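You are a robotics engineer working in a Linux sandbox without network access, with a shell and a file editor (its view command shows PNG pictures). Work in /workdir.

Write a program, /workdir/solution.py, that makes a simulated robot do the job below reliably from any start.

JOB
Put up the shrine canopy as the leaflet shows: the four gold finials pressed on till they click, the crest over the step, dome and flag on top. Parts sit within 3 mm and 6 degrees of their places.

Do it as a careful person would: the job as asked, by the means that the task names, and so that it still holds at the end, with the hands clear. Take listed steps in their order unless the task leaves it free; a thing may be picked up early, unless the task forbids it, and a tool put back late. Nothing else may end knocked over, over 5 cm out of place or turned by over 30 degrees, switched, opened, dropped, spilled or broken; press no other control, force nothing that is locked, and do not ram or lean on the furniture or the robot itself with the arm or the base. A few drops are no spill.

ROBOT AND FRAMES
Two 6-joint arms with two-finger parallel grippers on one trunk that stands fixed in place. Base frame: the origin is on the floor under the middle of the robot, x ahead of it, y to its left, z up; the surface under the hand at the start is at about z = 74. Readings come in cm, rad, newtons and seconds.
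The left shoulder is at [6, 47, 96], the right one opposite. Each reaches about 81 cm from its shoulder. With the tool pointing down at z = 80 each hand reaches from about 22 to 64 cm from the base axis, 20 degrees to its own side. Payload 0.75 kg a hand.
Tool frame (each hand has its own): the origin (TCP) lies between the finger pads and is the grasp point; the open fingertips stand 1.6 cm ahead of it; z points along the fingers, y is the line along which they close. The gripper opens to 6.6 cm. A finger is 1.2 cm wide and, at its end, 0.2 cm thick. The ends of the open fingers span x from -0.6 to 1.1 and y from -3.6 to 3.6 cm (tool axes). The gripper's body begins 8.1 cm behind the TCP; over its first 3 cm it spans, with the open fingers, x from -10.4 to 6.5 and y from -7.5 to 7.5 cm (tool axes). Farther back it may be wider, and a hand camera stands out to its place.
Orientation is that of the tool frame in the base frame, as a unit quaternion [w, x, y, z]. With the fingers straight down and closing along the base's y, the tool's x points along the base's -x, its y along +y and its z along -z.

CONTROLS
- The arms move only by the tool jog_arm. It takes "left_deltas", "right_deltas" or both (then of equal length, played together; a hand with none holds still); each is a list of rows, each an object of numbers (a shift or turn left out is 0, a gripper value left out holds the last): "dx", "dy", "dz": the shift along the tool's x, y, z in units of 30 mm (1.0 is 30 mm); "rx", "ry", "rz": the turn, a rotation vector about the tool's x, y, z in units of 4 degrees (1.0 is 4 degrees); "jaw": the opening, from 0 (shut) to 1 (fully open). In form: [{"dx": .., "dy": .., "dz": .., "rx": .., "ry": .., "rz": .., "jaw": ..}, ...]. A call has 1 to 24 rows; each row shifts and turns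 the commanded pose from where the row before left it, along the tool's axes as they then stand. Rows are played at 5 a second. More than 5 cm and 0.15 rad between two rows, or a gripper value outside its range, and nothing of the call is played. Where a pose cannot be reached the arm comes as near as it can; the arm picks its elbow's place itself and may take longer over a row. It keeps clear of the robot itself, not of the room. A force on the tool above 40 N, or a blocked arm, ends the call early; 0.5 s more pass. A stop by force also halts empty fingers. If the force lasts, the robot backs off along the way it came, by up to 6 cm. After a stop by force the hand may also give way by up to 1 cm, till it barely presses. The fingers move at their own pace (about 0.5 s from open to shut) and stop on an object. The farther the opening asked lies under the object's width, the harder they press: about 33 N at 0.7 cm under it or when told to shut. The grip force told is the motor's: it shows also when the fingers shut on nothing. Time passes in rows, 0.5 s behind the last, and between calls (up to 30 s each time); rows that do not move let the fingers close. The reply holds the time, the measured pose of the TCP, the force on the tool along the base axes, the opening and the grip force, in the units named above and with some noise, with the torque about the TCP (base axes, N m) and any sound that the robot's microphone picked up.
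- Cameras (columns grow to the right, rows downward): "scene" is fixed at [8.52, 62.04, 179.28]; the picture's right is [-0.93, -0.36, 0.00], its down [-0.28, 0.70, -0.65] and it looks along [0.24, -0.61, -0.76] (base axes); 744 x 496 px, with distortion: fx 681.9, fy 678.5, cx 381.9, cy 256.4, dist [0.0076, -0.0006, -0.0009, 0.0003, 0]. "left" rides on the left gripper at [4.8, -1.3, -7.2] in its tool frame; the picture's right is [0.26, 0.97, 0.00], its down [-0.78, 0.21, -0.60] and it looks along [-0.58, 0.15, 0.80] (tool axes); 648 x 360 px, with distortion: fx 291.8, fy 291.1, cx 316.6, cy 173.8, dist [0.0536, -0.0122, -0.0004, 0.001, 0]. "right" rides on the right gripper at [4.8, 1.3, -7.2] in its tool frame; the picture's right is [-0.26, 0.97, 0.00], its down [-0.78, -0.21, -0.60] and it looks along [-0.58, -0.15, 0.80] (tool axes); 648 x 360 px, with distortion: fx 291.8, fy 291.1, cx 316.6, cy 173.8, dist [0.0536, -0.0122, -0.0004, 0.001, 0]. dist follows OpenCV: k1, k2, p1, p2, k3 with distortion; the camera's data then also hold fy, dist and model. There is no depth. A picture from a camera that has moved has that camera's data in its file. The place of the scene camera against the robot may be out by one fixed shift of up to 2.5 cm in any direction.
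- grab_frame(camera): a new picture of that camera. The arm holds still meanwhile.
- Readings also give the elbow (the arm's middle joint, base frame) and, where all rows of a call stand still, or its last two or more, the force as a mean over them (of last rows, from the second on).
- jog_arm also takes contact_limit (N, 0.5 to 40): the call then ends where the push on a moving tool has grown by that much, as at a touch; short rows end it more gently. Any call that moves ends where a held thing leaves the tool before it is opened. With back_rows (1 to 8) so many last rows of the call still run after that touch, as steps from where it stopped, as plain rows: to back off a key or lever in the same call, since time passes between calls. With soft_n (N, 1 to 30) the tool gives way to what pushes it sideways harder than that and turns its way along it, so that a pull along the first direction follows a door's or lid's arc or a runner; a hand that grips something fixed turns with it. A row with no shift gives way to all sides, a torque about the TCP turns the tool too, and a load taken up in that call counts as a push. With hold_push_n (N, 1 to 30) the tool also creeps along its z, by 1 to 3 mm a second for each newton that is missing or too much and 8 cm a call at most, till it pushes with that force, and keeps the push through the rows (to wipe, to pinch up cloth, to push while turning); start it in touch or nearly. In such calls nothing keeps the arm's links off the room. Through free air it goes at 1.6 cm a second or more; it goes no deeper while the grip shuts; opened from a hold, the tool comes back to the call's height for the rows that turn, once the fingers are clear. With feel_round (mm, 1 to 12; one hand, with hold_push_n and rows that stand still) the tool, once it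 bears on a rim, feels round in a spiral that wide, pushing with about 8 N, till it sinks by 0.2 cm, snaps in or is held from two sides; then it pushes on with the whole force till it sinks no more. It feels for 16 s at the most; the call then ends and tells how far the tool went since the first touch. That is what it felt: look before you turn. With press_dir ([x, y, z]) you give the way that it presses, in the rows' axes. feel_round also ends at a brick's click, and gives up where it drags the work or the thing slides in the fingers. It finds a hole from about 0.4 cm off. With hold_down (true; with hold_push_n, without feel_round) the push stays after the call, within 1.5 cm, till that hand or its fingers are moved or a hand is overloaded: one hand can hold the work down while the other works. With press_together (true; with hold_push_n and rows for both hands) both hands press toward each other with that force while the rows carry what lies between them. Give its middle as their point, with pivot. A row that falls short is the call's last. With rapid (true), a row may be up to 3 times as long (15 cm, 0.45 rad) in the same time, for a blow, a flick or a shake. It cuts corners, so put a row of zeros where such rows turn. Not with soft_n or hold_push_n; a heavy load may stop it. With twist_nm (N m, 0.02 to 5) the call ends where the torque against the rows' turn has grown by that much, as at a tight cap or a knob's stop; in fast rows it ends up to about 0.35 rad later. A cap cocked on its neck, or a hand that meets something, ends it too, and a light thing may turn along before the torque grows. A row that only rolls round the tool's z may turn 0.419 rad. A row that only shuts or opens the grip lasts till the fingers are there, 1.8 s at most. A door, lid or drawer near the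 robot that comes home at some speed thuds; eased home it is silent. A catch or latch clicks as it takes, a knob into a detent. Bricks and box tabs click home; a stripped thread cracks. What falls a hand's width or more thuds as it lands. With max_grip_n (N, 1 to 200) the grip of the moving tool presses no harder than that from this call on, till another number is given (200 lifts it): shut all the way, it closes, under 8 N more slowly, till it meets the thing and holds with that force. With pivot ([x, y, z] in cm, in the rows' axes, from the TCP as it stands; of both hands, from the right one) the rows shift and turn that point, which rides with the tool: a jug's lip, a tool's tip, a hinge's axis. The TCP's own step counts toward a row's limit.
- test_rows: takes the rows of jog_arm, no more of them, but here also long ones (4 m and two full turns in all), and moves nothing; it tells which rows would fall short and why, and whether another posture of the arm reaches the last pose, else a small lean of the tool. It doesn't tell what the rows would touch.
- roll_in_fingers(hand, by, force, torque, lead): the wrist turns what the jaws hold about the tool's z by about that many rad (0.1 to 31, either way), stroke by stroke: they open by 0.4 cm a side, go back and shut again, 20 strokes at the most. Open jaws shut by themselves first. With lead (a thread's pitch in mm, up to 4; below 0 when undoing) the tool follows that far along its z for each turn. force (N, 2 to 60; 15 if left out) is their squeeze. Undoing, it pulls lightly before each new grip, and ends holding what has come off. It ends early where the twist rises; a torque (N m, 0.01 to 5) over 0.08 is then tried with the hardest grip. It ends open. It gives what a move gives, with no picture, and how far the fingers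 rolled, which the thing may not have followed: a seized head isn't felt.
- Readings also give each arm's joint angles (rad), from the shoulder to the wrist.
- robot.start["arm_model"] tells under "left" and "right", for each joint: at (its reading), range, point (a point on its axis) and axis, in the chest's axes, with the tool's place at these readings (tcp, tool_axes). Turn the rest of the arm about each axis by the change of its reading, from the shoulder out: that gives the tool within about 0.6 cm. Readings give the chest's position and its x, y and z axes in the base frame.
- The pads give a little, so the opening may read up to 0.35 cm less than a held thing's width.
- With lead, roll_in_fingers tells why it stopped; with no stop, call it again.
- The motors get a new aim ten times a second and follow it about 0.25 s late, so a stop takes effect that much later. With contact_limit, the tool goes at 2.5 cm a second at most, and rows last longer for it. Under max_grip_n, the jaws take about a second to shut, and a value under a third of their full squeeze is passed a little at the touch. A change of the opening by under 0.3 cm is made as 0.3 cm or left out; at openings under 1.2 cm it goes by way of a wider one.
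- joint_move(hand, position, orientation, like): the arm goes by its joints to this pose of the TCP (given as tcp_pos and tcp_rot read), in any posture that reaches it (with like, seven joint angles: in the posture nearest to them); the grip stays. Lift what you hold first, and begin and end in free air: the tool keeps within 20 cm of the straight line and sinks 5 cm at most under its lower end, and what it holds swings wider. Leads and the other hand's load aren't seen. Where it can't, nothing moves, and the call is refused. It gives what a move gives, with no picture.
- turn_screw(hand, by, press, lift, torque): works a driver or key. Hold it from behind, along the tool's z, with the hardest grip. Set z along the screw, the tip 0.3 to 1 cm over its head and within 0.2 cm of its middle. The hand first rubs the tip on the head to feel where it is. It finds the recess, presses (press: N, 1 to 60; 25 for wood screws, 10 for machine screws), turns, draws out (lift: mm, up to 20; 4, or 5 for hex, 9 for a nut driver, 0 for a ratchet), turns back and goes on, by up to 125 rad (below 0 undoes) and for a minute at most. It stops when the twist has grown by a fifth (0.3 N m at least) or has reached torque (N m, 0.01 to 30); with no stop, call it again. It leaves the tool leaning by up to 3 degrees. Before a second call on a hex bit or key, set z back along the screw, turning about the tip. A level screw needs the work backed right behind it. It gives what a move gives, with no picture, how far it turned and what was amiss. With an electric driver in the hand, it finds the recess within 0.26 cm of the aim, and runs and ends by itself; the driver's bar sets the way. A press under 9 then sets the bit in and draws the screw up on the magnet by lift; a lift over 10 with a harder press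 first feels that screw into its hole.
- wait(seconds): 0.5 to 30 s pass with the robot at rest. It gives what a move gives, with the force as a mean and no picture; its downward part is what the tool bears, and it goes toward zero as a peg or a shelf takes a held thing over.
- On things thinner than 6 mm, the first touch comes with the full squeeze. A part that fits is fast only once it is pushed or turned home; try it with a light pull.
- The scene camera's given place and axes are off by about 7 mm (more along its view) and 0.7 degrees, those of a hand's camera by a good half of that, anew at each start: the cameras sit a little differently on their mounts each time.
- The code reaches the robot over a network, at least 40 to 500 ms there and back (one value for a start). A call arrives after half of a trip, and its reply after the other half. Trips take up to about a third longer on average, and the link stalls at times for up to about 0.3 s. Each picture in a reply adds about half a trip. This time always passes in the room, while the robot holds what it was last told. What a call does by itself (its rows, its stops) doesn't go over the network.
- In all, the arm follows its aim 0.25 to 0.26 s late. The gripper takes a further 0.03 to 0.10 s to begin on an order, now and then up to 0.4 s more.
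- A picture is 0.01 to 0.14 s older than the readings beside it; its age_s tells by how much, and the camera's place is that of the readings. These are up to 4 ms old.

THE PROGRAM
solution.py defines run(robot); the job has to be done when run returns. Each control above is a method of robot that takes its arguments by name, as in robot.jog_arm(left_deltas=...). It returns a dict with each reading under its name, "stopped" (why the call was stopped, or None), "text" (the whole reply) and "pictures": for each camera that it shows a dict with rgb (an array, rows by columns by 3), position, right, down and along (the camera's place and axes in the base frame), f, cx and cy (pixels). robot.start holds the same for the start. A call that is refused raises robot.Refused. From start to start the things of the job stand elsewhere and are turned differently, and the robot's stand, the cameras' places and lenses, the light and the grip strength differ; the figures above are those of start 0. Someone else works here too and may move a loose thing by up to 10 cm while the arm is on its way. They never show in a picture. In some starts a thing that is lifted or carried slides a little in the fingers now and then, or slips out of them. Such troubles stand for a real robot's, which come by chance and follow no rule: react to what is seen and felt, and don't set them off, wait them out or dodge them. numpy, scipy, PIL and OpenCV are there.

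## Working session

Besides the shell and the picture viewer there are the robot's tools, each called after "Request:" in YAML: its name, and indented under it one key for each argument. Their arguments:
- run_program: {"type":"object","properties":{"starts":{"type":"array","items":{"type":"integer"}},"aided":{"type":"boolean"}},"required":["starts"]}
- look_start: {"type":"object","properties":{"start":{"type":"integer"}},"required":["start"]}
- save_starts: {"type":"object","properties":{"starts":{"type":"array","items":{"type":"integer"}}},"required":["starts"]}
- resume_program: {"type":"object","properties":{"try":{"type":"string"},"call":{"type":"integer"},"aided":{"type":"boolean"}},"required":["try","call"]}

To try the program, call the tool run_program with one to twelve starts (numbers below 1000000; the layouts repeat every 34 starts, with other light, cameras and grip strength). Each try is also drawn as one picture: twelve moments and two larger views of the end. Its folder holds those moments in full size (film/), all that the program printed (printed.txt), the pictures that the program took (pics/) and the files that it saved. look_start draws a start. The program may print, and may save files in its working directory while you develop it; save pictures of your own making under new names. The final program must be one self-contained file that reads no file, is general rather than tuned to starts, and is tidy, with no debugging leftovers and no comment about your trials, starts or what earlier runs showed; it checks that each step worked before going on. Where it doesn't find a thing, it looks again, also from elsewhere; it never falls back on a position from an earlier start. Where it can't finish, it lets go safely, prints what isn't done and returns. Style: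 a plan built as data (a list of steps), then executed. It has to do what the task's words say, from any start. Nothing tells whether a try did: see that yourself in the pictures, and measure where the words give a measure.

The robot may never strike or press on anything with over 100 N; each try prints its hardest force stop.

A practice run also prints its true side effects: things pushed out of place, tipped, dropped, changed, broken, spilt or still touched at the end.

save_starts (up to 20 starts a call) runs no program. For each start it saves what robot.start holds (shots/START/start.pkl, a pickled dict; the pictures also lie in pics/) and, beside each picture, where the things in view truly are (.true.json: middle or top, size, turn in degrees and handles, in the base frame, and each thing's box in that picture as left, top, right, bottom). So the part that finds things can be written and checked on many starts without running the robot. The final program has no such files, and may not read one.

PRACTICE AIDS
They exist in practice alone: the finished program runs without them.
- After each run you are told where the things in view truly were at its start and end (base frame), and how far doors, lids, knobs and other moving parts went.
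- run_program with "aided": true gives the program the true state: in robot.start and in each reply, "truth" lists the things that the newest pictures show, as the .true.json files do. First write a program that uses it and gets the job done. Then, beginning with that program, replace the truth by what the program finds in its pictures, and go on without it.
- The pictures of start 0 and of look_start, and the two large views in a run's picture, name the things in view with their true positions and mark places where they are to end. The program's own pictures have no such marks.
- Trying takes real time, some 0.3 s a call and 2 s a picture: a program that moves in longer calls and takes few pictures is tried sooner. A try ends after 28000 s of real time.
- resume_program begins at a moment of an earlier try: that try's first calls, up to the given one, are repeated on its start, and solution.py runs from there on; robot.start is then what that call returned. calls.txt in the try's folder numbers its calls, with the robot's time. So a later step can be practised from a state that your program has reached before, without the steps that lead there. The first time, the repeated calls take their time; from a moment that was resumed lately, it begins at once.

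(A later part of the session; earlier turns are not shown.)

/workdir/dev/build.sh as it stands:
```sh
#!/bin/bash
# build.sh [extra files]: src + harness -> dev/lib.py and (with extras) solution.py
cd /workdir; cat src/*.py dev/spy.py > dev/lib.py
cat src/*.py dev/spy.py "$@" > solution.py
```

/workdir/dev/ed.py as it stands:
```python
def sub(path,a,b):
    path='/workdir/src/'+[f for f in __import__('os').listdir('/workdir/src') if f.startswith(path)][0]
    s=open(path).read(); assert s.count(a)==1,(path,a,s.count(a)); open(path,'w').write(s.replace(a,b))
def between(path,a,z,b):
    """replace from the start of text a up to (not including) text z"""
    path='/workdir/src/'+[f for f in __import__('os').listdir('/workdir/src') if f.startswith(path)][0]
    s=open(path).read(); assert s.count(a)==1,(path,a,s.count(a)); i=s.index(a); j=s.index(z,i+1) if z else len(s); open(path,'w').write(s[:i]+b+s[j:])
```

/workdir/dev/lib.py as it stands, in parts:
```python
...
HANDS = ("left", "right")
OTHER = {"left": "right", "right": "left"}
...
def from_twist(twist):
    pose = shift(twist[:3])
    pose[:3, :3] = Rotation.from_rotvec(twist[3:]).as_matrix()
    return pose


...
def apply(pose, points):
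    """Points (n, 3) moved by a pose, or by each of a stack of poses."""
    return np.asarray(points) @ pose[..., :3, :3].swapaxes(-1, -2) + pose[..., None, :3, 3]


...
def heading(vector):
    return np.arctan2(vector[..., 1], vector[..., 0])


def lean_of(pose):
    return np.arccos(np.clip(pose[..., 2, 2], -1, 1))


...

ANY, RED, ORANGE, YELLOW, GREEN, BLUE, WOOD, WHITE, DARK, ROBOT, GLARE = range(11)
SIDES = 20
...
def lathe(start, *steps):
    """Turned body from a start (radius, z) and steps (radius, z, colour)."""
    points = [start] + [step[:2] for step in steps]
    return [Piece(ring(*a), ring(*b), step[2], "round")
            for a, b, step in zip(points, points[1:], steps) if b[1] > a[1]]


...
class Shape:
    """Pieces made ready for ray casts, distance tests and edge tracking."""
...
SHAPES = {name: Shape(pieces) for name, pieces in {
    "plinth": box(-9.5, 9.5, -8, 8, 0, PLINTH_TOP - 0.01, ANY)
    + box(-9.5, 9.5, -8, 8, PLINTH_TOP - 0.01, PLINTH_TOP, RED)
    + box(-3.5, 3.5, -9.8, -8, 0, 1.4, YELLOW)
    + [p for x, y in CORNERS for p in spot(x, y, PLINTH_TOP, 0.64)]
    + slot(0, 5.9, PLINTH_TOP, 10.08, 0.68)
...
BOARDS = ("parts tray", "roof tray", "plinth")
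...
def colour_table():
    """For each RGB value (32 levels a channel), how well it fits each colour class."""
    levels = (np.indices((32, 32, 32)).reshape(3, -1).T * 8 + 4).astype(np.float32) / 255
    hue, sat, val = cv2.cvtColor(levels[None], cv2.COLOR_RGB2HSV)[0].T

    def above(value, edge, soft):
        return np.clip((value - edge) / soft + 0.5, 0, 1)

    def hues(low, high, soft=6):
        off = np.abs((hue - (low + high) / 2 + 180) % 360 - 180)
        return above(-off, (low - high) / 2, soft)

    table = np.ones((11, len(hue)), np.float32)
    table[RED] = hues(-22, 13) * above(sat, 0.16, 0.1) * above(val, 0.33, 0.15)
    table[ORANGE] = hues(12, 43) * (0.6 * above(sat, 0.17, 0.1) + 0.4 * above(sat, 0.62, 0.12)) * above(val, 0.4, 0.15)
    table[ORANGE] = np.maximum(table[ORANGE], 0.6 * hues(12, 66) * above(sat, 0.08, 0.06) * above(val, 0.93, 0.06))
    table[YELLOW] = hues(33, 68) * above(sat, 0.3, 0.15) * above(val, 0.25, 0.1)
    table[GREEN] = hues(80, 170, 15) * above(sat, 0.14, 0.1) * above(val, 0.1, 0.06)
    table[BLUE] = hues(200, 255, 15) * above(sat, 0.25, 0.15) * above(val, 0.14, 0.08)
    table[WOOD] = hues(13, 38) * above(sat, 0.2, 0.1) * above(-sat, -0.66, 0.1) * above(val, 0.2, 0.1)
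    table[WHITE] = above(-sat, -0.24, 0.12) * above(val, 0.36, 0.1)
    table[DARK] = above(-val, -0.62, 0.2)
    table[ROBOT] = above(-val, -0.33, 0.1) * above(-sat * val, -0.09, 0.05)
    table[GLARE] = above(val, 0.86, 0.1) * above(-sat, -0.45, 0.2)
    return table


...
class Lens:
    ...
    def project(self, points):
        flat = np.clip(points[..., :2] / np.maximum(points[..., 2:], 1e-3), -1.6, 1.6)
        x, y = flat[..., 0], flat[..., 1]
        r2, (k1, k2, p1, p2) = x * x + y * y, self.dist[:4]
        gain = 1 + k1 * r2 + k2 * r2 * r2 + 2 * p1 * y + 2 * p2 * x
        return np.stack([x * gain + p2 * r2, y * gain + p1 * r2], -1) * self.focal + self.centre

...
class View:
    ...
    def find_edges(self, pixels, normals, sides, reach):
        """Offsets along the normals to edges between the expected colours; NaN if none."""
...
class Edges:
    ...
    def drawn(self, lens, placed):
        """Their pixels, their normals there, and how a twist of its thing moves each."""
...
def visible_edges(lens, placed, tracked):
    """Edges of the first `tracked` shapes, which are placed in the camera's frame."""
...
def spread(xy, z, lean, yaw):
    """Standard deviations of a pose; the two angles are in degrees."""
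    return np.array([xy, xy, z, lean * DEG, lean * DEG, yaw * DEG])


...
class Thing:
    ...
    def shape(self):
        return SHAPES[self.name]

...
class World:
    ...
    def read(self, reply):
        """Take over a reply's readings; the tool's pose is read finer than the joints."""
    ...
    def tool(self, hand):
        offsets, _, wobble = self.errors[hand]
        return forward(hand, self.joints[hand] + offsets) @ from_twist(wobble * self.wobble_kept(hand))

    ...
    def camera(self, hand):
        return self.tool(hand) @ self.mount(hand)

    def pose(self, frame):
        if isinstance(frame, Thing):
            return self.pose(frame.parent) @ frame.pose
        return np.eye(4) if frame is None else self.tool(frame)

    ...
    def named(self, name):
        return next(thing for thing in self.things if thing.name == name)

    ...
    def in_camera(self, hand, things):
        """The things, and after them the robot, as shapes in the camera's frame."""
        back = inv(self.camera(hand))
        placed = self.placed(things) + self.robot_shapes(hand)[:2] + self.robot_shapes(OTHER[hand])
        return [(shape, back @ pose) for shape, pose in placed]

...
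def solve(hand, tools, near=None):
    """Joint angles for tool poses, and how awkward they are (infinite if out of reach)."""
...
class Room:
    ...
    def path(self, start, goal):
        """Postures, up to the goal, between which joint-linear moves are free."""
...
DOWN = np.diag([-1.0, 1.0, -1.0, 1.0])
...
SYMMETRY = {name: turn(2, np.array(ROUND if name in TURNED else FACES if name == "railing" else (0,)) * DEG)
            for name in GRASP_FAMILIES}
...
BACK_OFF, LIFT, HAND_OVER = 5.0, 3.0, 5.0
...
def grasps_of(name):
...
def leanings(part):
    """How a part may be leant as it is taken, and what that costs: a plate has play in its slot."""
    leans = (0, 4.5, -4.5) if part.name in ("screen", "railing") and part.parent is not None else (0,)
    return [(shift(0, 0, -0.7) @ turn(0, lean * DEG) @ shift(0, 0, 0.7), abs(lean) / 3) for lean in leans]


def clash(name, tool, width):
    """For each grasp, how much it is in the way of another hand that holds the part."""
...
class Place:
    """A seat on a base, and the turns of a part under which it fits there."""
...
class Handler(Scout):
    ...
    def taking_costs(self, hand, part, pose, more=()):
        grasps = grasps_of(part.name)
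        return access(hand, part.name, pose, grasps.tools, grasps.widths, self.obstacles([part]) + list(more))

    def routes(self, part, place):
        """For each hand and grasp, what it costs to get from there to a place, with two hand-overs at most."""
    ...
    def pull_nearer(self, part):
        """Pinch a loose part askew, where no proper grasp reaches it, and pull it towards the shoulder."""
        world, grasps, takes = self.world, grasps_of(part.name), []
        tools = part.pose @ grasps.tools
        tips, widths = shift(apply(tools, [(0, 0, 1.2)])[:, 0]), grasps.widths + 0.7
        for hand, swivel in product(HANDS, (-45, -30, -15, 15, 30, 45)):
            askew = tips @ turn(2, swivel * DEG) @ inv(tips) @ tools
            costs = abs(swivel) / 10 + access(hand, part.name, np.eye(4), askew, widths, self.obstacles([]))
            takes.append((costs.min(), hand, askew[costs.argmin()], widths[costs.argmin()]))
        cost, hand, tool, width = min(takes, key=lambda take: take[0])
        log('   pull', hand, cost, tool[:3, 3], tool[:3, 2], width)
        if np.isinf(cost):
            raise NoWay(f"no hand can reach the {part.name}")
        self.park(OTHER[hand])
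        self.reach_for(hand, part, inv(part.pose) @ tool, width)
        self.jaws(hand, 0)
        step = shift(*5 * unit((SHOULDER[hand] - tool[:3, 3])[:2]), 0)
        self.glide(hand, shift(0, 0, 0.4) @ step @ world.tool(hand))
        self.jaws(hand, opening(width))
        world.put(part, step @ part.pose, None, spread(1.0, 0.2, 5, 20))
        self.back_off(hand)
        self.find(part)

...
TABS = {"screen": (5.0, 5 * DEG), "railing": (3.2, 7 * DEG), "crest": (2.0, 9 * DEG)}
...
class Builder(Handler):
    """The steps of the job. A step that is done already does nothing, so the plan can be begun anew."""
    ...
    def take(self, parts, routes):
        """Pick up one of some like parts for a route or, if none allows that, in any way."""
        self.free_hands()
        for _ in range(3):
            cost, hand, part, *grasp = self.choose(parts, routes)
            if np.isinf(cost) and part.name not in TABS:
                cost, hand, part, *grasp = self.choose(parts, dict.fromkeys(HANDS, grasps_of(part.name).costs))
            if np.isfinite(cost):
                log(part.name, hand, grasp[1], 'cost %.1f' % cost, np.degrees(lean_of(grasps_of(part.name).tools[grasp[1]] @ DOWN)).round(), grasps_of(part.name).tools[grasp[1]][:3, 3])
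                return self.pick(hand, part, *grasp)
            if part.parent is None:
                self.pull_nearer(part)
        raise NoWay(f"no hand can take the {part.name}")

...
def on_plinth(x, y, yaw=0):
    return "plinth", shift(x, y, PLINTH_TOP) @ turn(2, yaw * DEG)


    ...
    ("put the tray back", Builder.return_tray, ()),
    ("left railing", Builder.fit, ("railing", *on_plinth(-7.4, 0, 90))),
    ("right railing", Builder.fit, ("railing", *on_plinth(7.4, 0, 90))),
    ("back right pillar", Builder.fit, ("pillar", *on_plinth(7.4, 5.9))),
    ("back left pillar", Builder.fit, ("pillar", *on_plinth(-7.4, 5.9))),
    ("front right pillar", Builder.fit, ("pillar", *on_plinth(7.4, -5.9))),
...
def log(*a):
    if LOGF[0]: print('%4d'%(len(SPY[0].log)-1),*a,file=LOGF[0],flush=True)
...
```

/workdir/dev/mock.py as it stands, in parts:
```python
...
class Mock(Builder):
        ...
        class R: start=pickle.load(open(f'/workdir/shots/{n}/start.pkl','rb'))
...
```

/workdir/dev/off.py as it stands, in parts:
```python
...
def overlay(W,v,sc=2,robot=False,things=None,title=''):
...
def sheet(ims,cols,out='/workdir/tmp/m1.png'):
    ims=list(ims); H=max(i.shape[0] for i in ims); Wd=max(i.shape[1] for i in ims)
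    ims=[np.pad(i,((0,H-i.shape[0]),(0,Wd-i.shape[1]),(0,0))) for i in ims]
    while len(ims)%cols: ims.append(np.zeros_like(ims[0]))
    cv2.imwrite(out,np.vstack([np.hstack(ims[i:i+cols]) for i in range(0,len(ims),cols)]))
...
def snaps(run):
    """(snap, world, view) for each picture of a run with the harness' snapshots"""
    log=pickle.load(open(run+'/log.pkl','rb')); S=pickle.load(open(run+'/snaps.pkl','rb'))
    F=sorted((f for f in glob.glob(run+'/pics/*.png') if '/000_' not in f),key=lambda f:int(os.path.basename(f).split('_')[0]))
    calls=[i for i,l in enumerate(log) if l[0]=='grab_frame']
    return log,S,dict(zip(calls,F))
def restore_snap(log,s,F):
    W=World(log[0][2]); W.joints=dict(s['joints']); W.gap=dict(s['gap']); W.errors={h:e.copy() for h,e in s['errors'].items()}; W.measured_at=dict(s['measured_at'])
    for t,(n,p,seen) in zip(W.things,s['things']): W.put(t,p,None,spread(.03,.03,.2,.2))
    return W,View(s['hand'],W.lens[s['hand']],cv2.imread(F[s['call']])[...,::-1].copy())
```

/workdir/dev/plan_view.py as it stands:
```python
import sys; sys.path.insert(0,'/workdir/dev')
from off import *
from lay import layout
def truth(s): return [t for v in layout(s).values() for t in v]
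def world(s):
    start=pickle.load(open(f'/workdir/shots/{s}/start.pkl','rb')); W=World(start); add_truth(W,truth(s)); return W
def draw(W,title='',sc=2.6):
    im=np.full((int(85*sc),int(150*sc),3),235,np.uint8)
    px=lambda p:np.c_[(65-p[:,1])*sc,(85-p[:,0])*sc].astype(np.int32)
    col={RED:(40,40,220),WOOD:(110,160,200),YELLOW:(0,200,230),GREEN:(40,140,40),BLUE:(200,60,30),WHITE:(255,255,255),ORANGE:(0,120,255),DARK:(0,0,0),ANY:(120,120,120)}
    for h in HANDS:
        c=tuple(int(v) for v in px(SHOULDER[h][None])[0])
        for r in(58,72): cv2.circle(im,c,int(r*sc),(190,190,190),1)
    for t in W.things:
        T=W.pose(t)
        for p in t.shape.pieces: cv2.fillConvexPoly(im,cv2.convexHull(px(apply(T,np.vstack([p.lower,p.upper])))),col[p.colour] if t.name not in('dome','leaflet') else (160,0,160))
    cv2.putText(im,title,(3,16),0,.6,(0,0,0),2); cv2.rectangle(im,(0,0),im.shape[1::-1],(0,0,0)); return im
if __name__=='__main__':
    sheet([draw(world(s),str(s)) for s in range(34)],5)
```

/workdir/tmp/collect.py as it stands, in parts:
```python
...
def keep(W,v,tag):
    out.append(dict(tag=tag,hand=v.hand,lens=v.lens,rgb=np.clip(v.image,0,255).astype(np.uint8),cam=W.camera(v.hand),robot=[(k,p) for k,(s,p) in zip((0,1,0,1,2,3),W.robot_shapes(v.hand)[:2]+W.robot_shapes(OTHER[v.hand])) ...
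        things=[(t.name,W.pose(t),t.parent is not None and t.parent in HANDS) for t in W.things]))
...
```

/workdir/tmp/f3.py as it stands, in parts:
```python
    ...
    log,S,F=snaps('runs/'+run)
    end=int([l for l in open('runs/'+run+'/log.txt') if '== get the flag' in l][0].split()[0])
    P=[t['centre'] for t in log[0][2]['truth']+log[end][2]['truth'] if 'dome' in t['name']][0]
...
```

```bash
cd /workdir && cat > tmp/d1.py <<'EOF'
import sys; sys.path.insert(0,'/workdir/dev')
import os; os.environ['FAST']='1'
from mock import *
n=int(sys.argv[1]); M=Mock(n); W=M.world
for t,a,args in lib.PLAN:
    if t=='right railing': break
    a(M,*args)
print([(k,W.named(k).pose[:2,3],np.degrees(heading(W.named(k).pose[:,0]))) for k in BOARDS])
part=[t for t in W.things if t.name=='railing' and t.seat is None][0]; print(W.pose(part)[:3,3], part.pose[:3,3])
place=Place(W.named('plinth'),args[2],SYMMETRY['railing']); R=M.routes(part,place); G=grasps_of('railing')
d=lambda i:'%d:lean%.0f@%s'%(i,np.degrees(lean_of(G.tools[i]@DOWN)),apply(G.tools[i],[(0,0,0)])[0].round(1))
for h in HANDS:
    for lean,extra in leanings(part):
        c=M.taking_costs(h,part,W.pose(part)@lean); print(h,extra,[(d(i),round(c[i],1),round(R[h][i],1)) for i in np.argsort(c)[:5] if np.isfinite(c[i])])
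    c=M.taking_costs(h,part,W.pose(place.base)@place.seat); print(' place',h,[(d(i),round(c[i],1),round(R[h][i],1)) for i in np.argsort(c)[:8] if np.isfinite(c[i])])
ho=M.hand_over
def f(giver,part,routes,limit):
    costs=HAND_OVER+routes[OTHER[giver]]+clash(part.name,inv(part.pose),M.width[giver]+.1)
    print('HO',giver,inv(part.pose)[:3,3],round(limit,1),[(d(i),round(costs[i],1),round(routes[OTHER[giver]][i],1)) for i in np.argsort(costs)[:6]])
    r=ho(giver,part,routes,limit); print('  ->',inv(part.pose)[:3,3],np.degrees(lean_of(inv(part.pose)@DOWN))); return r
M.hand_over=f
try: a(M,*args)
except Trouble as e: print(e)
EOF
for n in 28 8 26; do python3 tmp/d1.py $n; done
```

```text
[('parts tray', array([43.31, 20.78]), np.float64(-92.0)), ('roof tray', array([ 43.98, -39.93]), np.float64(-100.0)), ('plinth', array([32.64, -2.91]), np.float64(-90.15484521828205))]
[39.6  14.91 76.  ] [ 6.  -3.5  2. ]
left 0.0 []
left 1.5 [('65:lean8@[ 3.2 -0.   4.3]', np.float64(1.0), np.float64(inf)), ('34:lean8@[-1.3 -0.   4.3]', np.float64(1.0), np.float64(inf)), ('66:lean16@[ 3.3 -0.   4.3]', np.float64(1.0), np.float64(inf)), ('26:lean16@[-2.7 -0.   4.3]', np.float64(1.1), np.float64(inf)), ('49:lean8@[1.3 0.  4.3]', np.float64(1.1), np.float64(inf))]
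left 1.5 []
 place left [('71:lean30@[-2.9  0.   2.9]', np.float64(3.6), np.float64(9.1))]
right 0.0 []
right 1.5 []
right 1.5 []
 place right [('0:lean0@[0.  0.  2.9]', np.float64(0.0), np.float64(0.0)), ('38:lean0@[0.  0.  4.4]', np.float64(0.0), np.float64(1.0)), ('28:lean0@[-1.5  0.   4.4]', np.float64(0.0), np.float64(1.0)), ('68:lean0@[-2.8  0.   2.9]', np.float64(0.0), np.float64(0.6)), ('18:lean0@[-3.   0.   4.4]', np.float64(0.1), np.float64(1.1)), ('35:lean8@[-1.3 -0.   4.3]', np.float64(0.1), np.float64(1.1)), ('25:lean8@[-2.8 -0.   4.3]', np.float64(0.1), np.float64(1.1)), ('45:lean8@[ 0.2 -0.   4.3]', np.float64(0.1), np.float64(1.1))]
no hand can take the railing
[('parts tray', array([51.76, 18.85]), np.float64(-96.00000000000001)), ('roof tray', array([ 50.81, -37.64]), np.float64(-93.0)), ('plinth', array([40.13, -4.97]), np.float64(-90.01800587054726))]
[47.65 13.25 76.  ] [ 6.  -3.5  2. ]
left 0.0 []
left 1.5 [('34:lean8@[-1.3 -0.   4.3]', np.float64(1.0), np.float64(inf)), ('26:lean16@[-2.7 -0.   4.3]', np.float64(1.0), np.float64(inf)), ('49:lean8@[1.3 0.  4.3]', np.float64(1.1), np.float64(inf)), ('25:lean8@[-2.8 -0.   4.3]', np.float64(1.2), np.float64(inf)), ('65:lean8@[ 3.2 -0.   4.3]', np.float64(1.3), np.float64(9.1))]
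left 1.5 []
 place left []
right 0.0 []
right 1.5 []
right 1.5 []
 place right [('0:lean0@[0.  0.  2.9]', np.float64(0.0), np.float64(0.0)), ('38:lean0@[0.  0.  4.4]', np.float64(0.0), np.float64(1.0)), ('28:lean0@[-1.5  0.   4.4]', np.float64(0.0), np.float64(1.0)), ('68:lean0@[-2.8  0.   2.9]', np.float64(0.0), np.float64(0.6)), ('18:lean0@[-3.   0.   4.4]', np.float64(0.0), np.float64(1.0)), ('35:lean8@[-1.3 -0.   4.3]', np.float64(0.1), np.float64(1.1)), ('25:lean8@[-2.8 -0.   4.3]', np.float64(0.1), np.float64(1.1)), ('45:lean8@[ 0.2 -0.   4.3]', np.float64(0.1), np.float64(1.1))]
HO left [ 3.07 -0.    4.34] inf [('81:lean105@[-3.1  0.   2.5]', np.float64(15.7), np.float64(10.7)), ('82:lean105@[-3.1  0.   2.5]', np.float64(15.7), np.float64(10.7)), ('80:lean90@[-3.1  0.   2.6]', np.float64(15.8), np.float64(10.7)), ('79:lean90@[-3.1  0.   2.6]', np.float64(15.8), np.float64(10.7)), ('77:lean75@[-3.1  0.   2.7]', np.float64(16.0), np.float64(10.7)), ('78:lean75@[-3.1  0.   2.7]', np.float64(16.0), np.float64(10.7))]
  -> [-2.9   0.    2.74] 106.78114833383147
HO right [-2.9   0.    2.74] inf [('96:lean105@[ 3.1 -0.   2.5]', np.float64(10.7), np.float64(5.7)), ('97:lean105@[ 3.1 -0.   2.5]', np.float64(10.7), np.float64(5.7)), ('94:lean90@[ 3.1 -0.   2.6]', np.float64(10.8), np.float64(5.8)), ('95:lean90@[ 3.1 -0.   2.6]', np.float64(10.8), np.float64(5.8)), ('93:lean75@[ 3.1 -0.   2.7]', np.float64(11.0), np.float64(6.0)), ('92:lean75@[ 3.1 -0.   2.7]', np.float64(11.0), np.float64(6.0))]
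  -> [ 3.05 -0.    2.38] 106.30806737236459
HO left [ 3.05 -0.    2.38] inf [('68:lean0@[-2.8  0.   2.9]', np.float64(5.8), np.float64(0.6)), ('69:lean15@[-2.9  0.   2.9]', np.float64(5.8), np.float64(0.8)), ('70:lean15@[-2.9  0.   2.9]', np.float64(5.9), np.float64(0.9)), ('18:lean0@[-3.   0.   4.4]', np.float64(6.1), np.float64(1.0)), ('19:lean8@[-3.2  0.   4.3]', np.float64(6.1), np.float64(1.1)), ('29:lean8@[-1.7  0.   4.3]', np.float64(6.1), np.float64(1.1))]
  -> [-2.9   0.    2.79] 1.7259117329672136
[('parts tray', array([48.23, 19.86]), np.float64(-104.0)), ('roof tray', array([ 48.91, -37.05]), np.float64(-86.0)), ('plinth', array([37.29, -2.81]), np.float64(-89.6504126858675))]
[43.38 14.89 76.  ] [ 6.  -3.5  2. ]
left 0.0 [('67:lean16@[ 3.3 -0.   4.3]', np.float64(0.8), np.float64(8.0)), ('87:lean30@[ 2.9 -0.   2.9]', np.float64(13.3), np.float64(7.5))]
left 1.5 [('67:lean16@[ 3.3 -0.   4.3]', np.float64(0.2), np.float64(8.0)), ('85:lean15@[ 2.9 -0.   2.9]', np.float64(0.8), np.float64(8.0)), ('66:lean16@[ 3.3 -0.   4.3]', np.float64(0.9), np.float64(inf)), ('34:lean8@[-1.3 -0.   4.3]', np.float64(1.0), np.float64(inf)), ('26:lean16@[-2.7 -0.   4.3]', np.float64(1.0), np.float64(inf))]
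left 1.5 []
 place left []
right 0.0 []
right 1.5 []
right 1.5 []
 place right [('0:lean0@[0.  0.  2.9]', np.float64(0.0), np.float64(0.0)), ('38:lean0@[0.  0.  4.4]', np.float64(0.0), np.float64(1.0)), ('28:lean0@[-1.5  0.   4.4]', np.float64(0.0), np.float64(1.0)), ('68:lean0@[-2.8  0.   2.9]', np.float64(0.0), np.float64(0.6)), ('18:lean0@[-3.   0.   4.4]', np.float64(0.0), np.float64(1.0)), ('35:lean8@[-1.3 -0.   4.3]', np.float64(0.1), np.float64(1.1)), ('25:lean8@[-2.8 -0.   4.3]', np.float64(0.1), np.float64(1.1)), ('45:lean8@[ 0.2 -0.   4.3]', np.float64(0.1), np.float64(1.1))]
HO left [ 3.08 -0.    4.27] inf [('73:lean45@[-3.   0.   2.8]', np.float64(8.3), np.float64(2.3)), ('81:lean105@[-3.1  0.   2.5]', np.float64(15.7), np.float64(10.7)), ('82:lean105@[-3.1  0.   2.5]', np.float64(15.7), np.float64(10.7)), ('79:lean90@[-3.1  0.   2.6]', np.float64(15.8), np.float64(10.7)), ('80:lean90@[-3.1  0.   2.6]', np.float64(15.8), np.float64(10.7)), ('78:lean75@[-3.1  0.   2.7]', np.float64(15.9), np.float64(10.7))]
  -> [-2.86  0.    2.8 ] 48.21279218699495
HO right [-2.86  0.    2.8 ] inf [('96:lean105@[ 3.1 -0.   2.5]', np.float64(10.7), np.float64(5.7)), ('97:lean105@[ 3.1 -0.   2.5]', np.float64(10.7), np.float64(5.7)), ('94:lean90@[ 3.1 -0.   2.6]', np.float64(10.8), np.float64(5.8)), ('95:lean90@[ 3.1 -0.   2.6]', np.float64(10.9), np.float64(5.9)), ('93:lean75@[ 3.1 -0.   2.7]', np.float64(11.0), np.float64(6.0)), ('92:lean75@[ 3.1 -0.   2.7]', np.float64(11.0), np.float64(6.0))]
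  -> [ 3.02 -0.    2.75] 103.14999424937436
HO left [ 3.02 -0.    2.75] inf [('69:lean15@[-2.9  0.   2.9]', np.float64(5.8), np.float64(0.8)), ('70:lean15@[-2.9  0.   2.9]', np.float64(5.9), np.float64(0.9)), ('68:lean0@[-2.8  0.   2.9]', np.float64(5.9), np.float64(0.6)), ('19:lean8@[-3.2  0.   4.3]', np.float64(6.1), np.float64(1.1)), ('18:lean0@[-3.   0.   4.4]', np.float64(6.1), np.float64(1.0)), ('21:lean16@[-3.3  0.   4.3]', np.float64(6.2), np.float64(1.2))]
  -> [-2.8   0.    3.23] 15.522447196872898
```

```bash
cd /workdir && python3 - <<'EOF'
import sys; sys.path.insert(0,'/workdir/dev')
from ed import *
sub('95','''    ("left railing", Builder.fit, ("railing", *on_plinth(-7.4, 0, 90))),
    ("right railing", Builder.fit, ("railing", *on_plinth(7.4, 0, 90))),
''','''    ("right railing", Builder.fit, ("railing", *on_plinth(7.4, 0, 90))),
    ("left railing", Builder.fit, ("railing", *on_plinth(-7.4, 0, 90))),
''')
sub('90','if np.isinf(cost) and part.name not in TABS:','if np.isinf(cost):')
EOF
bash dev/build.sh; (FAST=1 OMP_NUM_THREADS=1 timeout 560 python3 dev/mock.py $(seq 0 2 33) > tmp/mockA.txt 2>&1 &) ; FAST=1 OMP_NUM_THREADS=1 timeout 560 python3 dev/mock.py $(seq 1 2 33) > tmp/mockB.txt 2>&1; sleep 8; cat tmp/mockA.txt tmp/mockB.txt | sed 's/ piL.*roR/ .. /; s/ piR.*roR/ .. /' | cut -c1-170
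```

```text
0 cpu 62 91 DRAW-pl scL45 raR30 raL60 > piR30 piR30 piR45 .. 0 fiR0 fiR15 fiR15 fiR30 crR0 doR15 flR100 > OK
2 cpu 12 89 flR90 DOWN DRAW-pl scL30 raL45 raL16 .. 15 fiL45 fiL30 fiL15 fiL0 crR15 doR120 > flR105 > OK
4 cpu 11 92 doR0 DRAW-pl flR135 DOWN scL15 raL45 raL16 .. 15 fiL45 fiL30 fiL15 fiL0 crR15 doR15 flR105 > OK
6 cpu 13 92 flL90 DOWN doL105 > DRAW-pl scL15 raL30 raL30 .. 15 fiL30 fiL15 fiL0 fiL0 crR0 doR15 flL115 > OK
8 cpu 10 94 flR90 DOWN doR0 DRAW-pl scL45 raL45 > raL16 .. 15 fiL45 fiL30 fiL15 fiL0 crR0 doR15 flR105 > OK
10 cpu 10 99 flR75 DOWN DRAW-pl DRAW-pa scL45 raL45 > raL16 .. 30 fiL45 fiL30 fiL30 fiL0 crR15 doR30 flR100 > OK
12 cpu 8 107 doR0 DRAW-pl DRAW-pa DRAW-pa scL45 > DRAW-pa raR30 raL45 > piR45 .. 15 fiR30 fiR45 fiL45 fiL30 crR0 doR15 flR115 > OK
14 cpu 10 91 doR0 DRAW-pl scL45 raR30 raL30 piR45 .. 0 fiR30 fiR45 fiL30 fiL15 crR0 doR0 flR115 > OK
16 cpu 9 78 doR0 DRAW-pl scL15 raL30 raL16 .. 15 fiL30 fiL15 fiL0 fiL0 crR0 doR15 flR100 > OK
18 cpu 10 82 doR0 DRAW-pl scL15 raL30 raL30 .. 15 fiL30 fiL15 fiL0 fiL0 crR0 doR15 flR120 > OK
20 cpu 9 92 DRAW-pl flR105 DOWN scL45 raL45 > raL8 .. 15 fiL45 fiL30 fiL15 fiL0 crR0 doR15 flR105 > OK
22 cpu 8 84 DRAW-pl scL15 raL30 raL30 .. 15 fiL30 fiL15 fiL0 fiL0 crR0 doR15 flR105 > OK
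24 cpu 9 90 doR0 DRAW-pl scL45 raL45 > raL16 piR45 .. 0 fiL45 fiL45 fiL15 fiL15 crR0 doR0 flR100 > OK
26 cpu 9 87 DRAW-pl scL15 raL45 > raL16 .. 15 fiL45 fiL30 fiL15 fiL0 crR0 doR15 flR100 > OK
28 cpu 12 97 flR90 DOWN doR0 DRAW-pl scL15 raL45 > raL8 .. 0 fiL30 fiL30 fiL0 fiL15 crR0 doR15 flR90 > OK
30 cpu 10 77 DRAW-pl flR65 DOWN scL15 raL30 raL16 .. 15 fiL30 fiL15 fiL0 fiL0 crR0 doR15 flR105 > OK
32 cpu 11 107 doR0 DRAW-pl scL45 raL45 > raL16 .. 0 fiL0 x DOWN fiR30 fiL45 fiL30 fiL15 crR0 doR0 flR100 > OK
1 cpu 58 83 DRAW-pl scL30 raL45 > raL8 .. 15 fiL45 fiL30 fiL15 fiL0 crR15 doR15 flR100 > OK
3 cpu 12 99 flR90 DOWN DRAW-pl scL60 raR16 raL45 piR45 .. 0 fiR30 fiR30 fiL45 fiL30 crR0 doR0 flR115 > OK
5 cpu 11 90 doR0 DRAW-pl scL30 raR16 raL30 piR45 .. 0 fiL45 fiL45 fiL15 fiL15 crR0 doR0 flR100 > OK
7 cpu 11 102 doR0 DRAW-pl flR90 DOWN DRAW-pa scL60 > raR16 raL45 > piR30 piR45 piR60 .. 0 fiR0 fiR15 fiR30 fiL30 crR0 doR0 flR125 > > OK
9 cpu 11 93 flR90 DOWN doR0 DRAW-pl scL15 raL45 > raL8 .. 15 fiL45 fiL30 fiL15 fiL0 crR0 doR15 flR105 > OK
11 cpu 10 81 doR0 DRAW-pl scL15 raL30 raL16 .. 15 fiL45 fiL15 fiL0 fiL0 crR0 doR15 flR100 > OK
13 cpu 11 94 flR90 DOWN DRAW-pl scL30 raR16 raL30 piR45 .. 0 fiR30 fiL45 fiL15 fiL0 crR0 doR0 flR100 > OK
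15 cpu 10 87 flR90 DOWN doR15 DRAW-pl scL45 raL45 > raL8 .. 15 fiL45 fiL30 fiL15 fiL0 crR0 doR15 flR105 > OK
17 cpu 10 91 doR0 DRAW-pl scL45 raR16 raL30 piR15 piR30 piR45 .. 0 fiR15 fiR15 fiR30 fiL15 crR0 doR0 flR115 > OK
19 cpu 10 91 doR0 DRAW-pl scL15 raR16 raL30 piR45 .. 0 fiL45 fiL30 fiL15 fiL0 crR0 doR0 flR105 > OK
21 cpu 10 79 DRAW-pl flR105 DOWN scL15 raL30 raL16 .. 15 fiL30 fiL15 fiL0 fiL0 crR0 doR15 flR105 > OK
23 cpu 11 94 flR105 DOWN doR0 DRAW-pl scR60 raR16 raR16 piR15 piR30 piR45 .. 0 fiR0 fiR15 fiR15 fiR30 crR0 doR0 flR115 > > OK
25 cpu 9 77 DRAW-pl scL45 raR16 raL30 piR30 .. 0 fiR15 fiR30 fiL30 fiL15 crR0 doR0 flR0 OK
27 cpu 9 73 doR0 DRAW-pl scR45 raR8 raR16 piR15 piR30 piR45 .. 0 fiR0 fiR15 fiR15 fiR30 crR0 doR0 flR0 OK
29 cpu 8 98 DRAW-pl DRAW-pa scL45 raL45 > raL16 .. 30 fiL45 fiL30 fiL30 fiL0 crR15 doR30 flR100 > OK
31 cpu 11 93 doR0 DRAW-pl scL45 raL45 > raL16 .. 0 fiL45 x DOWN fiL45 fiL45 fiL15 fiL15 crR0 doR0 flR90 > OK
33 cpu 9 85 doL105 > DRAW-pl scL15 raL30 raL16 .. 15 fiL30 fiL15 fiL0 fiL0 crR0 doR15 flR100 > OK
```

```bash
cd /workdir && cat dev/last.py dev/off.py | head -90
```

```text
"""last.py run [calls or negative indexes...]: overlays of pictures of a run"""
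import sys; sys.path.insert(0,'/workdir/dev')
from off import *
run=sorted(glob.glob('/workdir/runs/'+sys.argv[1]+'*'))[0]
log,S,F=snaps(run); ims=[]; sc=float(os.environ.get('SC',1.5))
for k in map(int,sys.argv[2:]):
    s=S[k] if k<0 else min(S,key=lambda s:abs(s['call']-k))
    W,v=restore_snap(log,s,F); ims.append(overlay(W,v,sc=sc,robot=bool(os.environ.get('ROBOT')),things=[t for t in W.things if not t.lost],title=str(s['call'])+v.hand))
sheet(ims,int(os.environ.get('COLS',2)))
"""offline helpers (not part of the solution)"""
import sys,pickle,glob,os,time; sys.path.insert(0,'/workdir/dev')
from lib import *
np.set_printoptions(precision=2,suppress=True,linewidth=200)
def add_truth(W,truth,sig=1.):
    t={}
    for x in truth: t.setdefault(x['name'],x)
    P=lambda x,dy,z:shift(x['centre'][0],x['centre'][1],z)@turn(2,x['yaw']*DEG)@shift(0,dy,0)
    s=spread(.3*sig,.03,.1,1.*sig); put=lambda n,p,s=s:W.put(W.named(n),p,None,s)
    put('plinth',P(t['canopy plinth'],.9,74)); put('parts tray',P(t['back screen'],-11,74)); put('roof tray',P(t['canopy roof'],-5,74))
    d=t.get('dome')
    if d and d['tilt']<5: put('dome',P(d,0,d['foot_top_z'][0]+1.2))
    d=t.get('saffron flag')
    if d and d['tilt']>80: put('flag',P(d,0,d['centre'][2]+.08)@turn(0,d['tilt']*DEG)@shift(-1.35,0,-2.05),spread(.4,.1,5,5))
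def pics(run):
    log=pickle.load(open(run+'/log.pkl','rb')); F=sorted((f for f in glob.glob(run+'/pics/*.png') if '/000_' not in f),key=lambda f:int(os.path.basename(f).split('_')[0])); last=log[0][2]; i=0
    for n,k,rep,*c in log:
        if 'left_tcp_pos' in rep: last=rep
        if n=='grab_frame': yield os.path.basename(F[i])[:-4],k['camera'],last,rep['pictures'][k['camera']]; i+=1
def view_of(W,h,rep,pic):
    W.read(rep); W.joints[h]=W.refine(h,W.joints[h],camera_pose(pic)@inv(W.lens[h].mount))
    return View(h,W.lens[h],pic['rgb'])
def overlay(W,v,sc=2,robot=False,things=None,title=''):
    things=W.things if things is None else things
    placed=W.in_camera(v.hand,things); im=cv2.resize(np.clip(v.image,0,255).astype(np.uint8)[...,::-1],None,fx=sc,fy=sc,interpolation=cv2.INTER_CUBIC)
    px=lambda p:tuple(np.round(((p+.5)*sc-.5)*16).astype(int))
    if things:
        e=visible_edges(v.lens,placed,len(things))
        if len(e.owners):
            poses=np.array([p for _,p in placed]); rot=poses[e.owners,:3,:3]
            P=np.einsum('nij,nj->ni',rot,e.points)+poses[e.owners,:3,3]; n=edge_normals(v.lens,P,np.einsum('nij,nj->ni',rot,e.tangents)); u=v.lens.project(P)
            o=v.find_edges(u,n,e.sides,np.full(len(u),2.5))
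            for a,b in zip(u,o): cv2.circle(im,px(a),int(8*sc),(255,0,255) if not np.isfinite(b) else (255,255,0) if abs(b)<.6 else (255,0,0),-1,cv2.LINE_AA,4)
    if robot:
        for s,p in placed[len(things):]:
            for q in s.pieces:
                P=apply(p,np.vstack([q.lower,q.upper])); k=len(q.lower)
                for i,j in [(i,(i+1)%k) for i in range(k)]+[(k+i,k+(i+1)%k) for i in range(k)]+[(i,k+i) for i in range(k)]:
                    L=P[i]+np.linspace(0,1,12)[:,None]*(P[j]-P[i]); L=L[L[:,2]>.8]
                    if len(L)>1: cv2.polylines(im,[((v.lens.project(L)+.5)*sc).astype(np.int32)],False,(0,255,0),1)
    im=im[::-1,::-1].copy(); cv2.putText(im,title,(5,18),0,.6,(255,0,255),2); return im
def sheet(ims,cols,out='/workdir/tmp/m1.png'):
    ims=list(ims); H=max(i.shape[0] for i in ims); Wd=max(i.shape[1] for i in ims)
    ims=[np.pad(i,((0,H-i.shape[0]),(0,Wd-i.shape[1]),(0,0))) for i in ims]
    while len(ims)%cols: ims.append(np.zeros_like(ims[0]))
    cv2.imwrite(out,np.vstack([np.hstack(ims[i:i+cols]) for i in range(0,len(ims),cols)]))
def cal18(W):
    W.errors['left'][0]=np.radians([-.2,.5,-.5,-.4,2.2,-2.9]); W.errors['right'][0]=np.radians([.4,.6,-1.1,-1.3,1.5,2.2])
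    W.errors['left'][1]=np.r_[-.36,.3,.45,np.radians([-.28,-.05,.17])]; W.errors['right'][1]=np.r_[-.02,-.2,-.44,np.radians([-.22,-.31,-.12])]
    for k in(0,18): W.cov[k:k+12,k:k+12]*=.05
def errs(W): return ' | '.join('%s %s %s'%(np.degrees(e[0]).round(1),e[1,:3].round(2),np.degrees(e[1,3:]).round(1)) for e in W.errors.values())
def snaps(run):
    """(snap, world, view) for each picture of a run with the harness' snapshots"""
    log=pickle.load(open(run+'/log.pkl','rb')); S=pickle.load(open(run+'/snaps.pkl','rb'))
    F=sorted((f for f in glob.glob(run+'/pics/*.png') if '/000_' not in f),key=lambda f:int(os.path.basename(f).split('_')[0]))
    calls=[i for i,l in enumerate(log) if l[0]=='grab_frame']
    return log,S,dict(zip(calls,F))
def restore_snap(log,s,F):
    W=World(log[0][2]); W.joints=dict(s['joints']); W.gap=dict(s['gap']); W.errors={h:e.copy() for h,e in s['errors'].items()}; W.measured_at=dict(s['measured_at'])
    for t,(n,p,seen) in zip(W.things,s['things']): W.put(t,p,None,spread(.03,.03,.2,.2))
    return W,View(s['hand'],W.lens[s['hand']],cv2.imread(F[s['call']])[...,::-1].copy())
```

```bash
cd /workdir && cat > tmp/g1.py <<'EOF'
import sys; sys.path.insert(0,'/workdir/dev')
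from off import *
import re
ims=[]
for st in (7,3,8,10):
    run=glob.glob('/workdir/runs/027_start%d'%st)[0]; log,S,F=snaps(run); L=open(run+'/log.txt').read().split('\n'); on=False; calls=[]
    for l in L:
        if '==' in l: on='finial' in l
        if on and ' tip ' in l: calls.append(int(l[:4]))
    for c in calls[1::len(calls)//3][:3]:
        for s in S:
            if s['call'] in (c-1,c):
                W,v=restore_snap(log,s,F); tools=[W.tool(h)[:3,3] for h in HANDS]
                t=min((t for t in W.things if t.name=='finial'),key=lambda t:min(norm(t.pose[:3,3]-p) for p in tools))
                u=v.lens.project(apply(inv(W.camera(v.hand))@t.pose,[(0,0,1.3)]))[0]; d=(inv(W.camera(v.hand))@t.pose)[2,3]
                sc=4 if d<13 else 7; im=overlay(W,v,sc=sc,things=[x for x in W.things if not x.lost])
                x,y=im.shape[1]-int(u[0]*sc),im.shape[0]-int(u[1]*sc); im=np.pad(im,((200,200),(200,200),(0,0)))[y:y+400,x+60:x+340]; cv2.putText(im,'%d:%d'%(st,s['call']),(3,15),0,.5,(255,0,255),1); ims.append(im)
sheet(ims[:18],6)
EOF
python3 tmp/g1.py
```

```text
(no output)
```

View /workdir/tmp/m1.png

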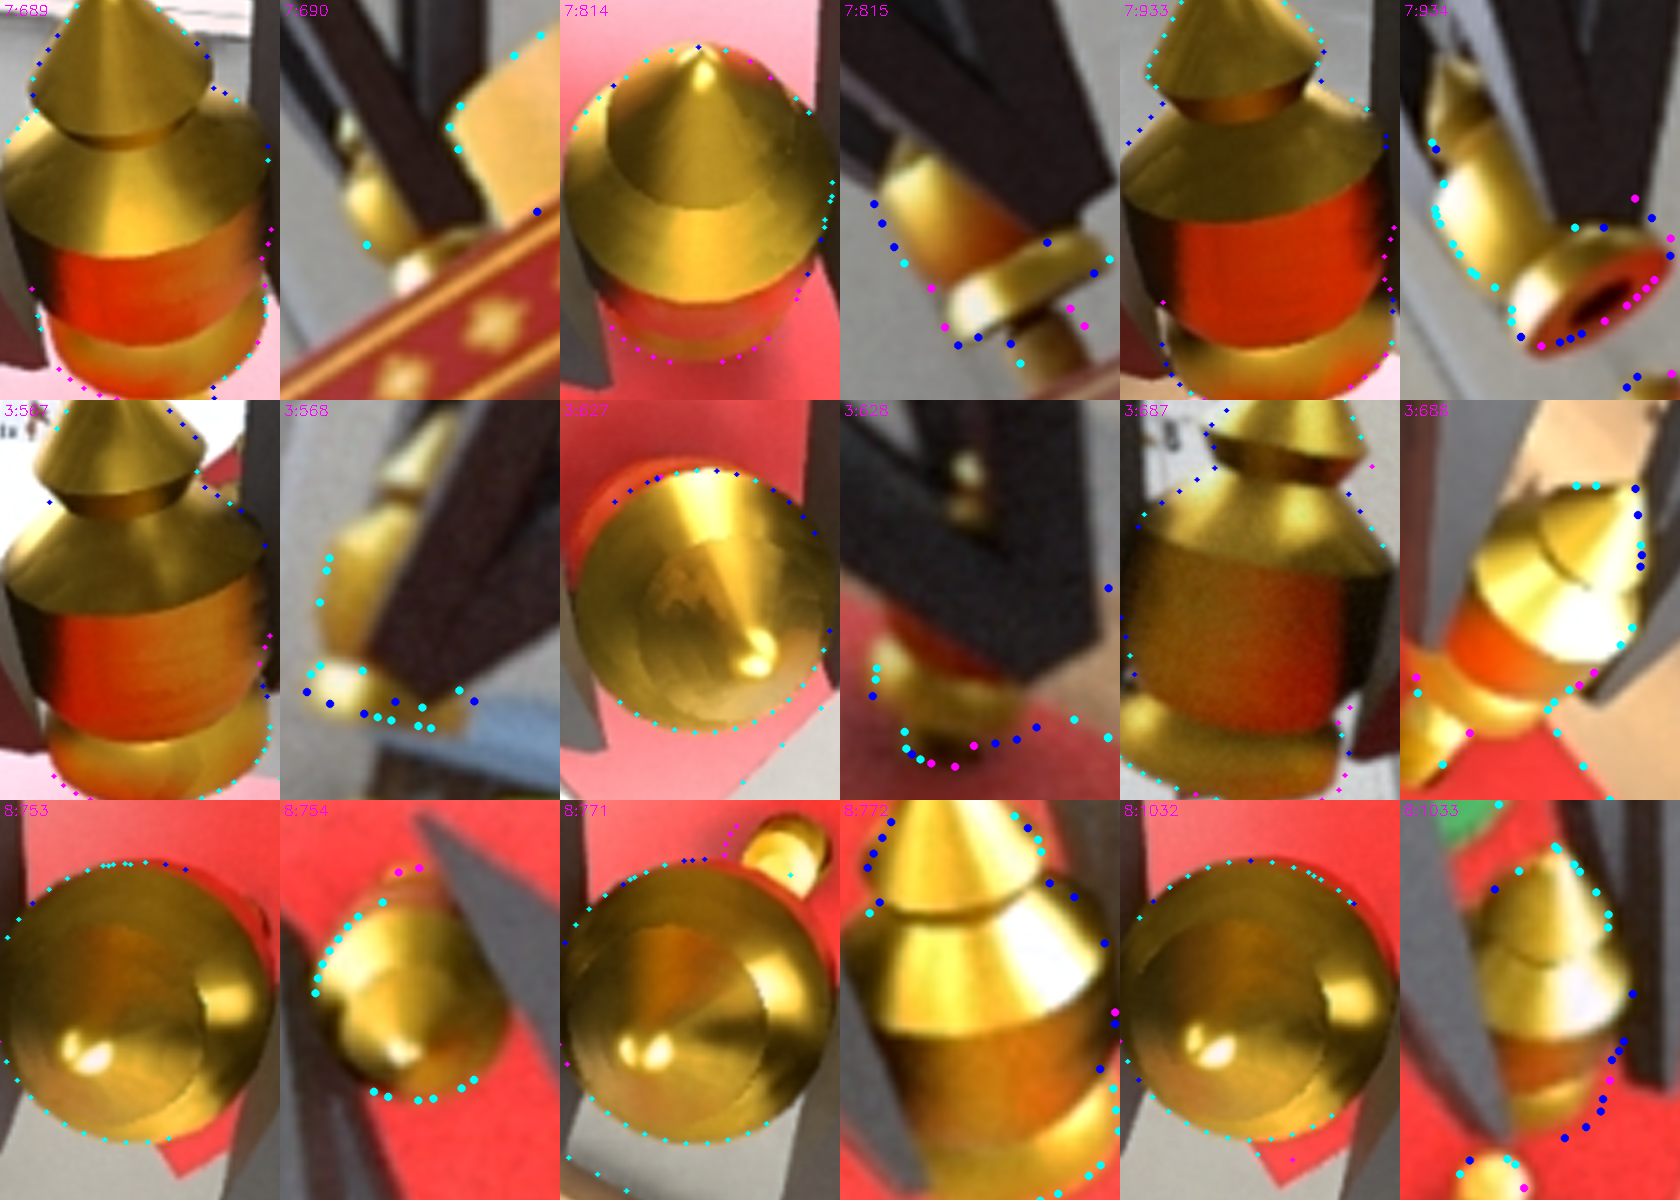

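```bash
cd /workdir && python3 - <<'EOF'
import sys; sys.path.insert(0,'/workdir/dev')
from ed import *
sub('20','ANY, RED, ORANGE, YELLOW, GREEN, BLUE, WOOD, WHITE, DARK, ROBOT, GLARE = range(11)','ANY, RED, ORANGE, YELLOW, GOLD, GREEN, BLUE, WOOD, WHITE, DARK, ROBOT, GLARE = range(12)')
sub('30','np.ones((11, len(hue))','np.ones((GLARE + 1, len(hue))')
sub('30','''    table[GREEN] =''','''    table[GOLD] = hues(-5, 68) * above(sat, 0.4, 0.2) * above(val, 0.1, 0.08) * (0.6 + 0.4 * hues(8, 68))
    table[GREEN] =''')
EOF
bash dev/build.sh; grep -h -A12 '"gold finial"' shots/0/*scene*.true.json shots/0/pics/*scene*.true.json 2>/dev/null | tr -d ' \n' | cut -c1-400; echo
cat > tmp/g2.py <<'EOF'
import sys; sys.path.insert(0,'/workdir/dev')
from off import *
import lib
def samples():
    for st in (1,2,3,4,5,7,8,10):
        run=glob.glob('/workdir/runs/027_start%d'%st)[0]; log,S,F=snaps(run); L=open(run+'/log.txt').read().split('\n'); on=False; calls=[]
        for l in L:
            if '==' in l: on='finial' in l
            if on and ' tip ' in l and float(l.split('[')[1].split(']')[0].split()[2])>0.8: calls.append(int(l[:4]))
        for c in calls:
            pair=[s for s in S if s['call'] in (c-1,c)]
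            W,v=restore_snap(log,pair[1],F); _,v0=restore_snap(log,pair[0],F); p=W.tool(v0.hand)[:3,3]
            t=min((t for t in W.things if t.name=='finial'),key=lambda t:norm(t.pose[:3,3]-p))
            T=[x for x in log[c][2]['truth'] if 'finial' in x['name'] and norm(np.array(x['centre'])-p)<4]
            yield (st,c),W,t,(v0,v),(T[0] if T else None)
def shape(P,cols): return Shape(lathe((P[0],0),*[(P[2*i+1],P[2*i+2],c) for i,c in enumerate(cols)]))
def obs(W,t,v,reach):
    things=[t]+[x for x in W.things if x is not t and not x.lost]; placed=W.in_camera(v.hand,things); e=visible_edges(v.lens,placed,1)
    if not len(e.owners): return None
    px,n,mv=e.drawn(v.lens,placed); o=v.find_edges(px,n,e.sides,np.full(len(px),reach)); rows=np.einsum('ni,nij->nj',n,mv)
    idx=np.array([np.abs(t.shape.points-p).sum(1).argmin() for p in e.points]); return o,rows,idx
if __name__=='__main__':
    P=np.array([.97,.97,.2,.8,.42,1.05,1.0,1.05,1.72,.47,2.3,.66,2.5,.03,3.42]); cols=[GOLD,YELLOW,GOLD,GOLD,YELLOW,GOLD,YELLOW]
    D=list(samples())[::2]; print(len(D))
    for it in range(5):
        S0=lib.SHAPES['finial']=shape(P,cols); dP=[]
        for k in range(len(P)):
            for eps in (1e-4,-1e-4):
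                S1=shape(P+eps*np.eye(len(P))[k],cols)
                if len(S1.points)==len(S0.points): dP.append((S1.points-S0.points)/eps); break
        dP=np.array(dP); H=np.diag(1/np.array([.1]*15)**2); H[7,7]=H[14,14]=1/.002**2; g=np.zeros(15); stat=np.zeros((2,3)); keep=[]
        for key,W,t,views,T in D:
            A=[];b=[]
            for j,v in enumerate(views):
                r=obs(W,t,v,3.0)
                if r is None: continue
                o,rows,idx=r; ok=np.isfinite(o); stat[j]+=(len(o),(np.abs(o)<1.2).sum(),(np.abs(o)<.6).sum())
                w=1/np.sqrt(.5**2+o[ok]**2); A.append(np.c_[rows,np.einsum('nj,knj->nk',rows[:,:3],dP[:,idx])][ok]*w[:,None]); b.append(o[ok]*w)
            A=np.vstack(A); b=np.concatenate(b); N=A.T@A; y=A.T@b; Np=np.linalg.inv(N[:6,:6]+np.diag(1/spread(.1,.15,3,.01)**2))
            H+=N[6:,6:]-N[6:,:6]@Np@N[:6,6:]; g+=y[6:]-N[6:,:6]@Np@y[:6]; keep.append((t,Np,N,y))
        d=np.linalg.solve(H,g)*(it>0)
        for t,Np,N,y in keep: t.pose=t.pose@from_twist(Np@(y[:6]-N[:6,6:]@d))
        P=P+d; print(it,P.round(3),stat.ravel(),(stat[:,1:]/stat[:,:1]).ravel(),flush=True)
    print(np.sqrt(np.diag(np.linalg.inv(H))).round(3))
EOF
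python3 tmp/g2.py
```

```text
{"time_s":0.0,"things":[{"name":"canopyplinth","centre":[39.4,-24.2,75.4],"size":[19.0,17.8,2.8],"yaw":-95.0,"tilt":0,"foot_top_z":[74.0,76.8],"box":[345,223,411,284]},{"name":"pillar","centre":[44.7,16.5,82.4],"size":[2.2,2.2,15.6],"yaw":-77.0,"tilt":0,"foot_top_z":[74.6,90.2],"box":[277,352,298,405]},{"name":"pillar","centre":[45.9,11.1,82.4],"size":[2.2,2.2,15.6],"yaw":-77.0,"tilt":0,"foot_top_

42
0 [0.97 0.97 0.2  0.8  0.42 1.05 1.   1.05 1.72 0.47 2.3  0.66 2.5  0.03 3.42] [2903. 1436.  901. 1234.  771.  504.] [0.49 0.31 0.62 0.41]
1 [0.95 0.96 0.22 0.81 0.47 1.03 0.94 1.05 1.75 0.48 2.29 0.67 2.53 0.04 3.42] [2909. 1623. 1045. 1224.  791.  552.] [0.56 0.36 0.65 0.45]
2 [0.94 0.95 0.23 0.8  0.5  1.01 0.88 1.05 1.77 0.48 2.29 0.67 2.56 0.06 3.42] [2957. 1837. 1381. 1270.  859.  625.] [0.62 0.47 0.68 0.49]
3 [0.93 0.94 0.23 0.8  0.5  1.   0.85 1.05 1.78 0.48 2.29 0.67 2.57 0.07 3.43] [3003. 2063. 1614. 1308.  904.  697.] [0.69 0.54 0.69 0.53]
4 [0.93 0.94 0.23 0.79 0.5  1.   0.84 1.04 1.79 0.48 2.29 0.67 2.58 0.07 3.43] [3038. 2156. 1785. 1314.  914.  750.] [0.71 0.59 0.7  0.57]
[0.   0.   0.   0.   0.   0.   0.01 0.   0.   0.   0.   0.   0.   0.   0.  ]
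```

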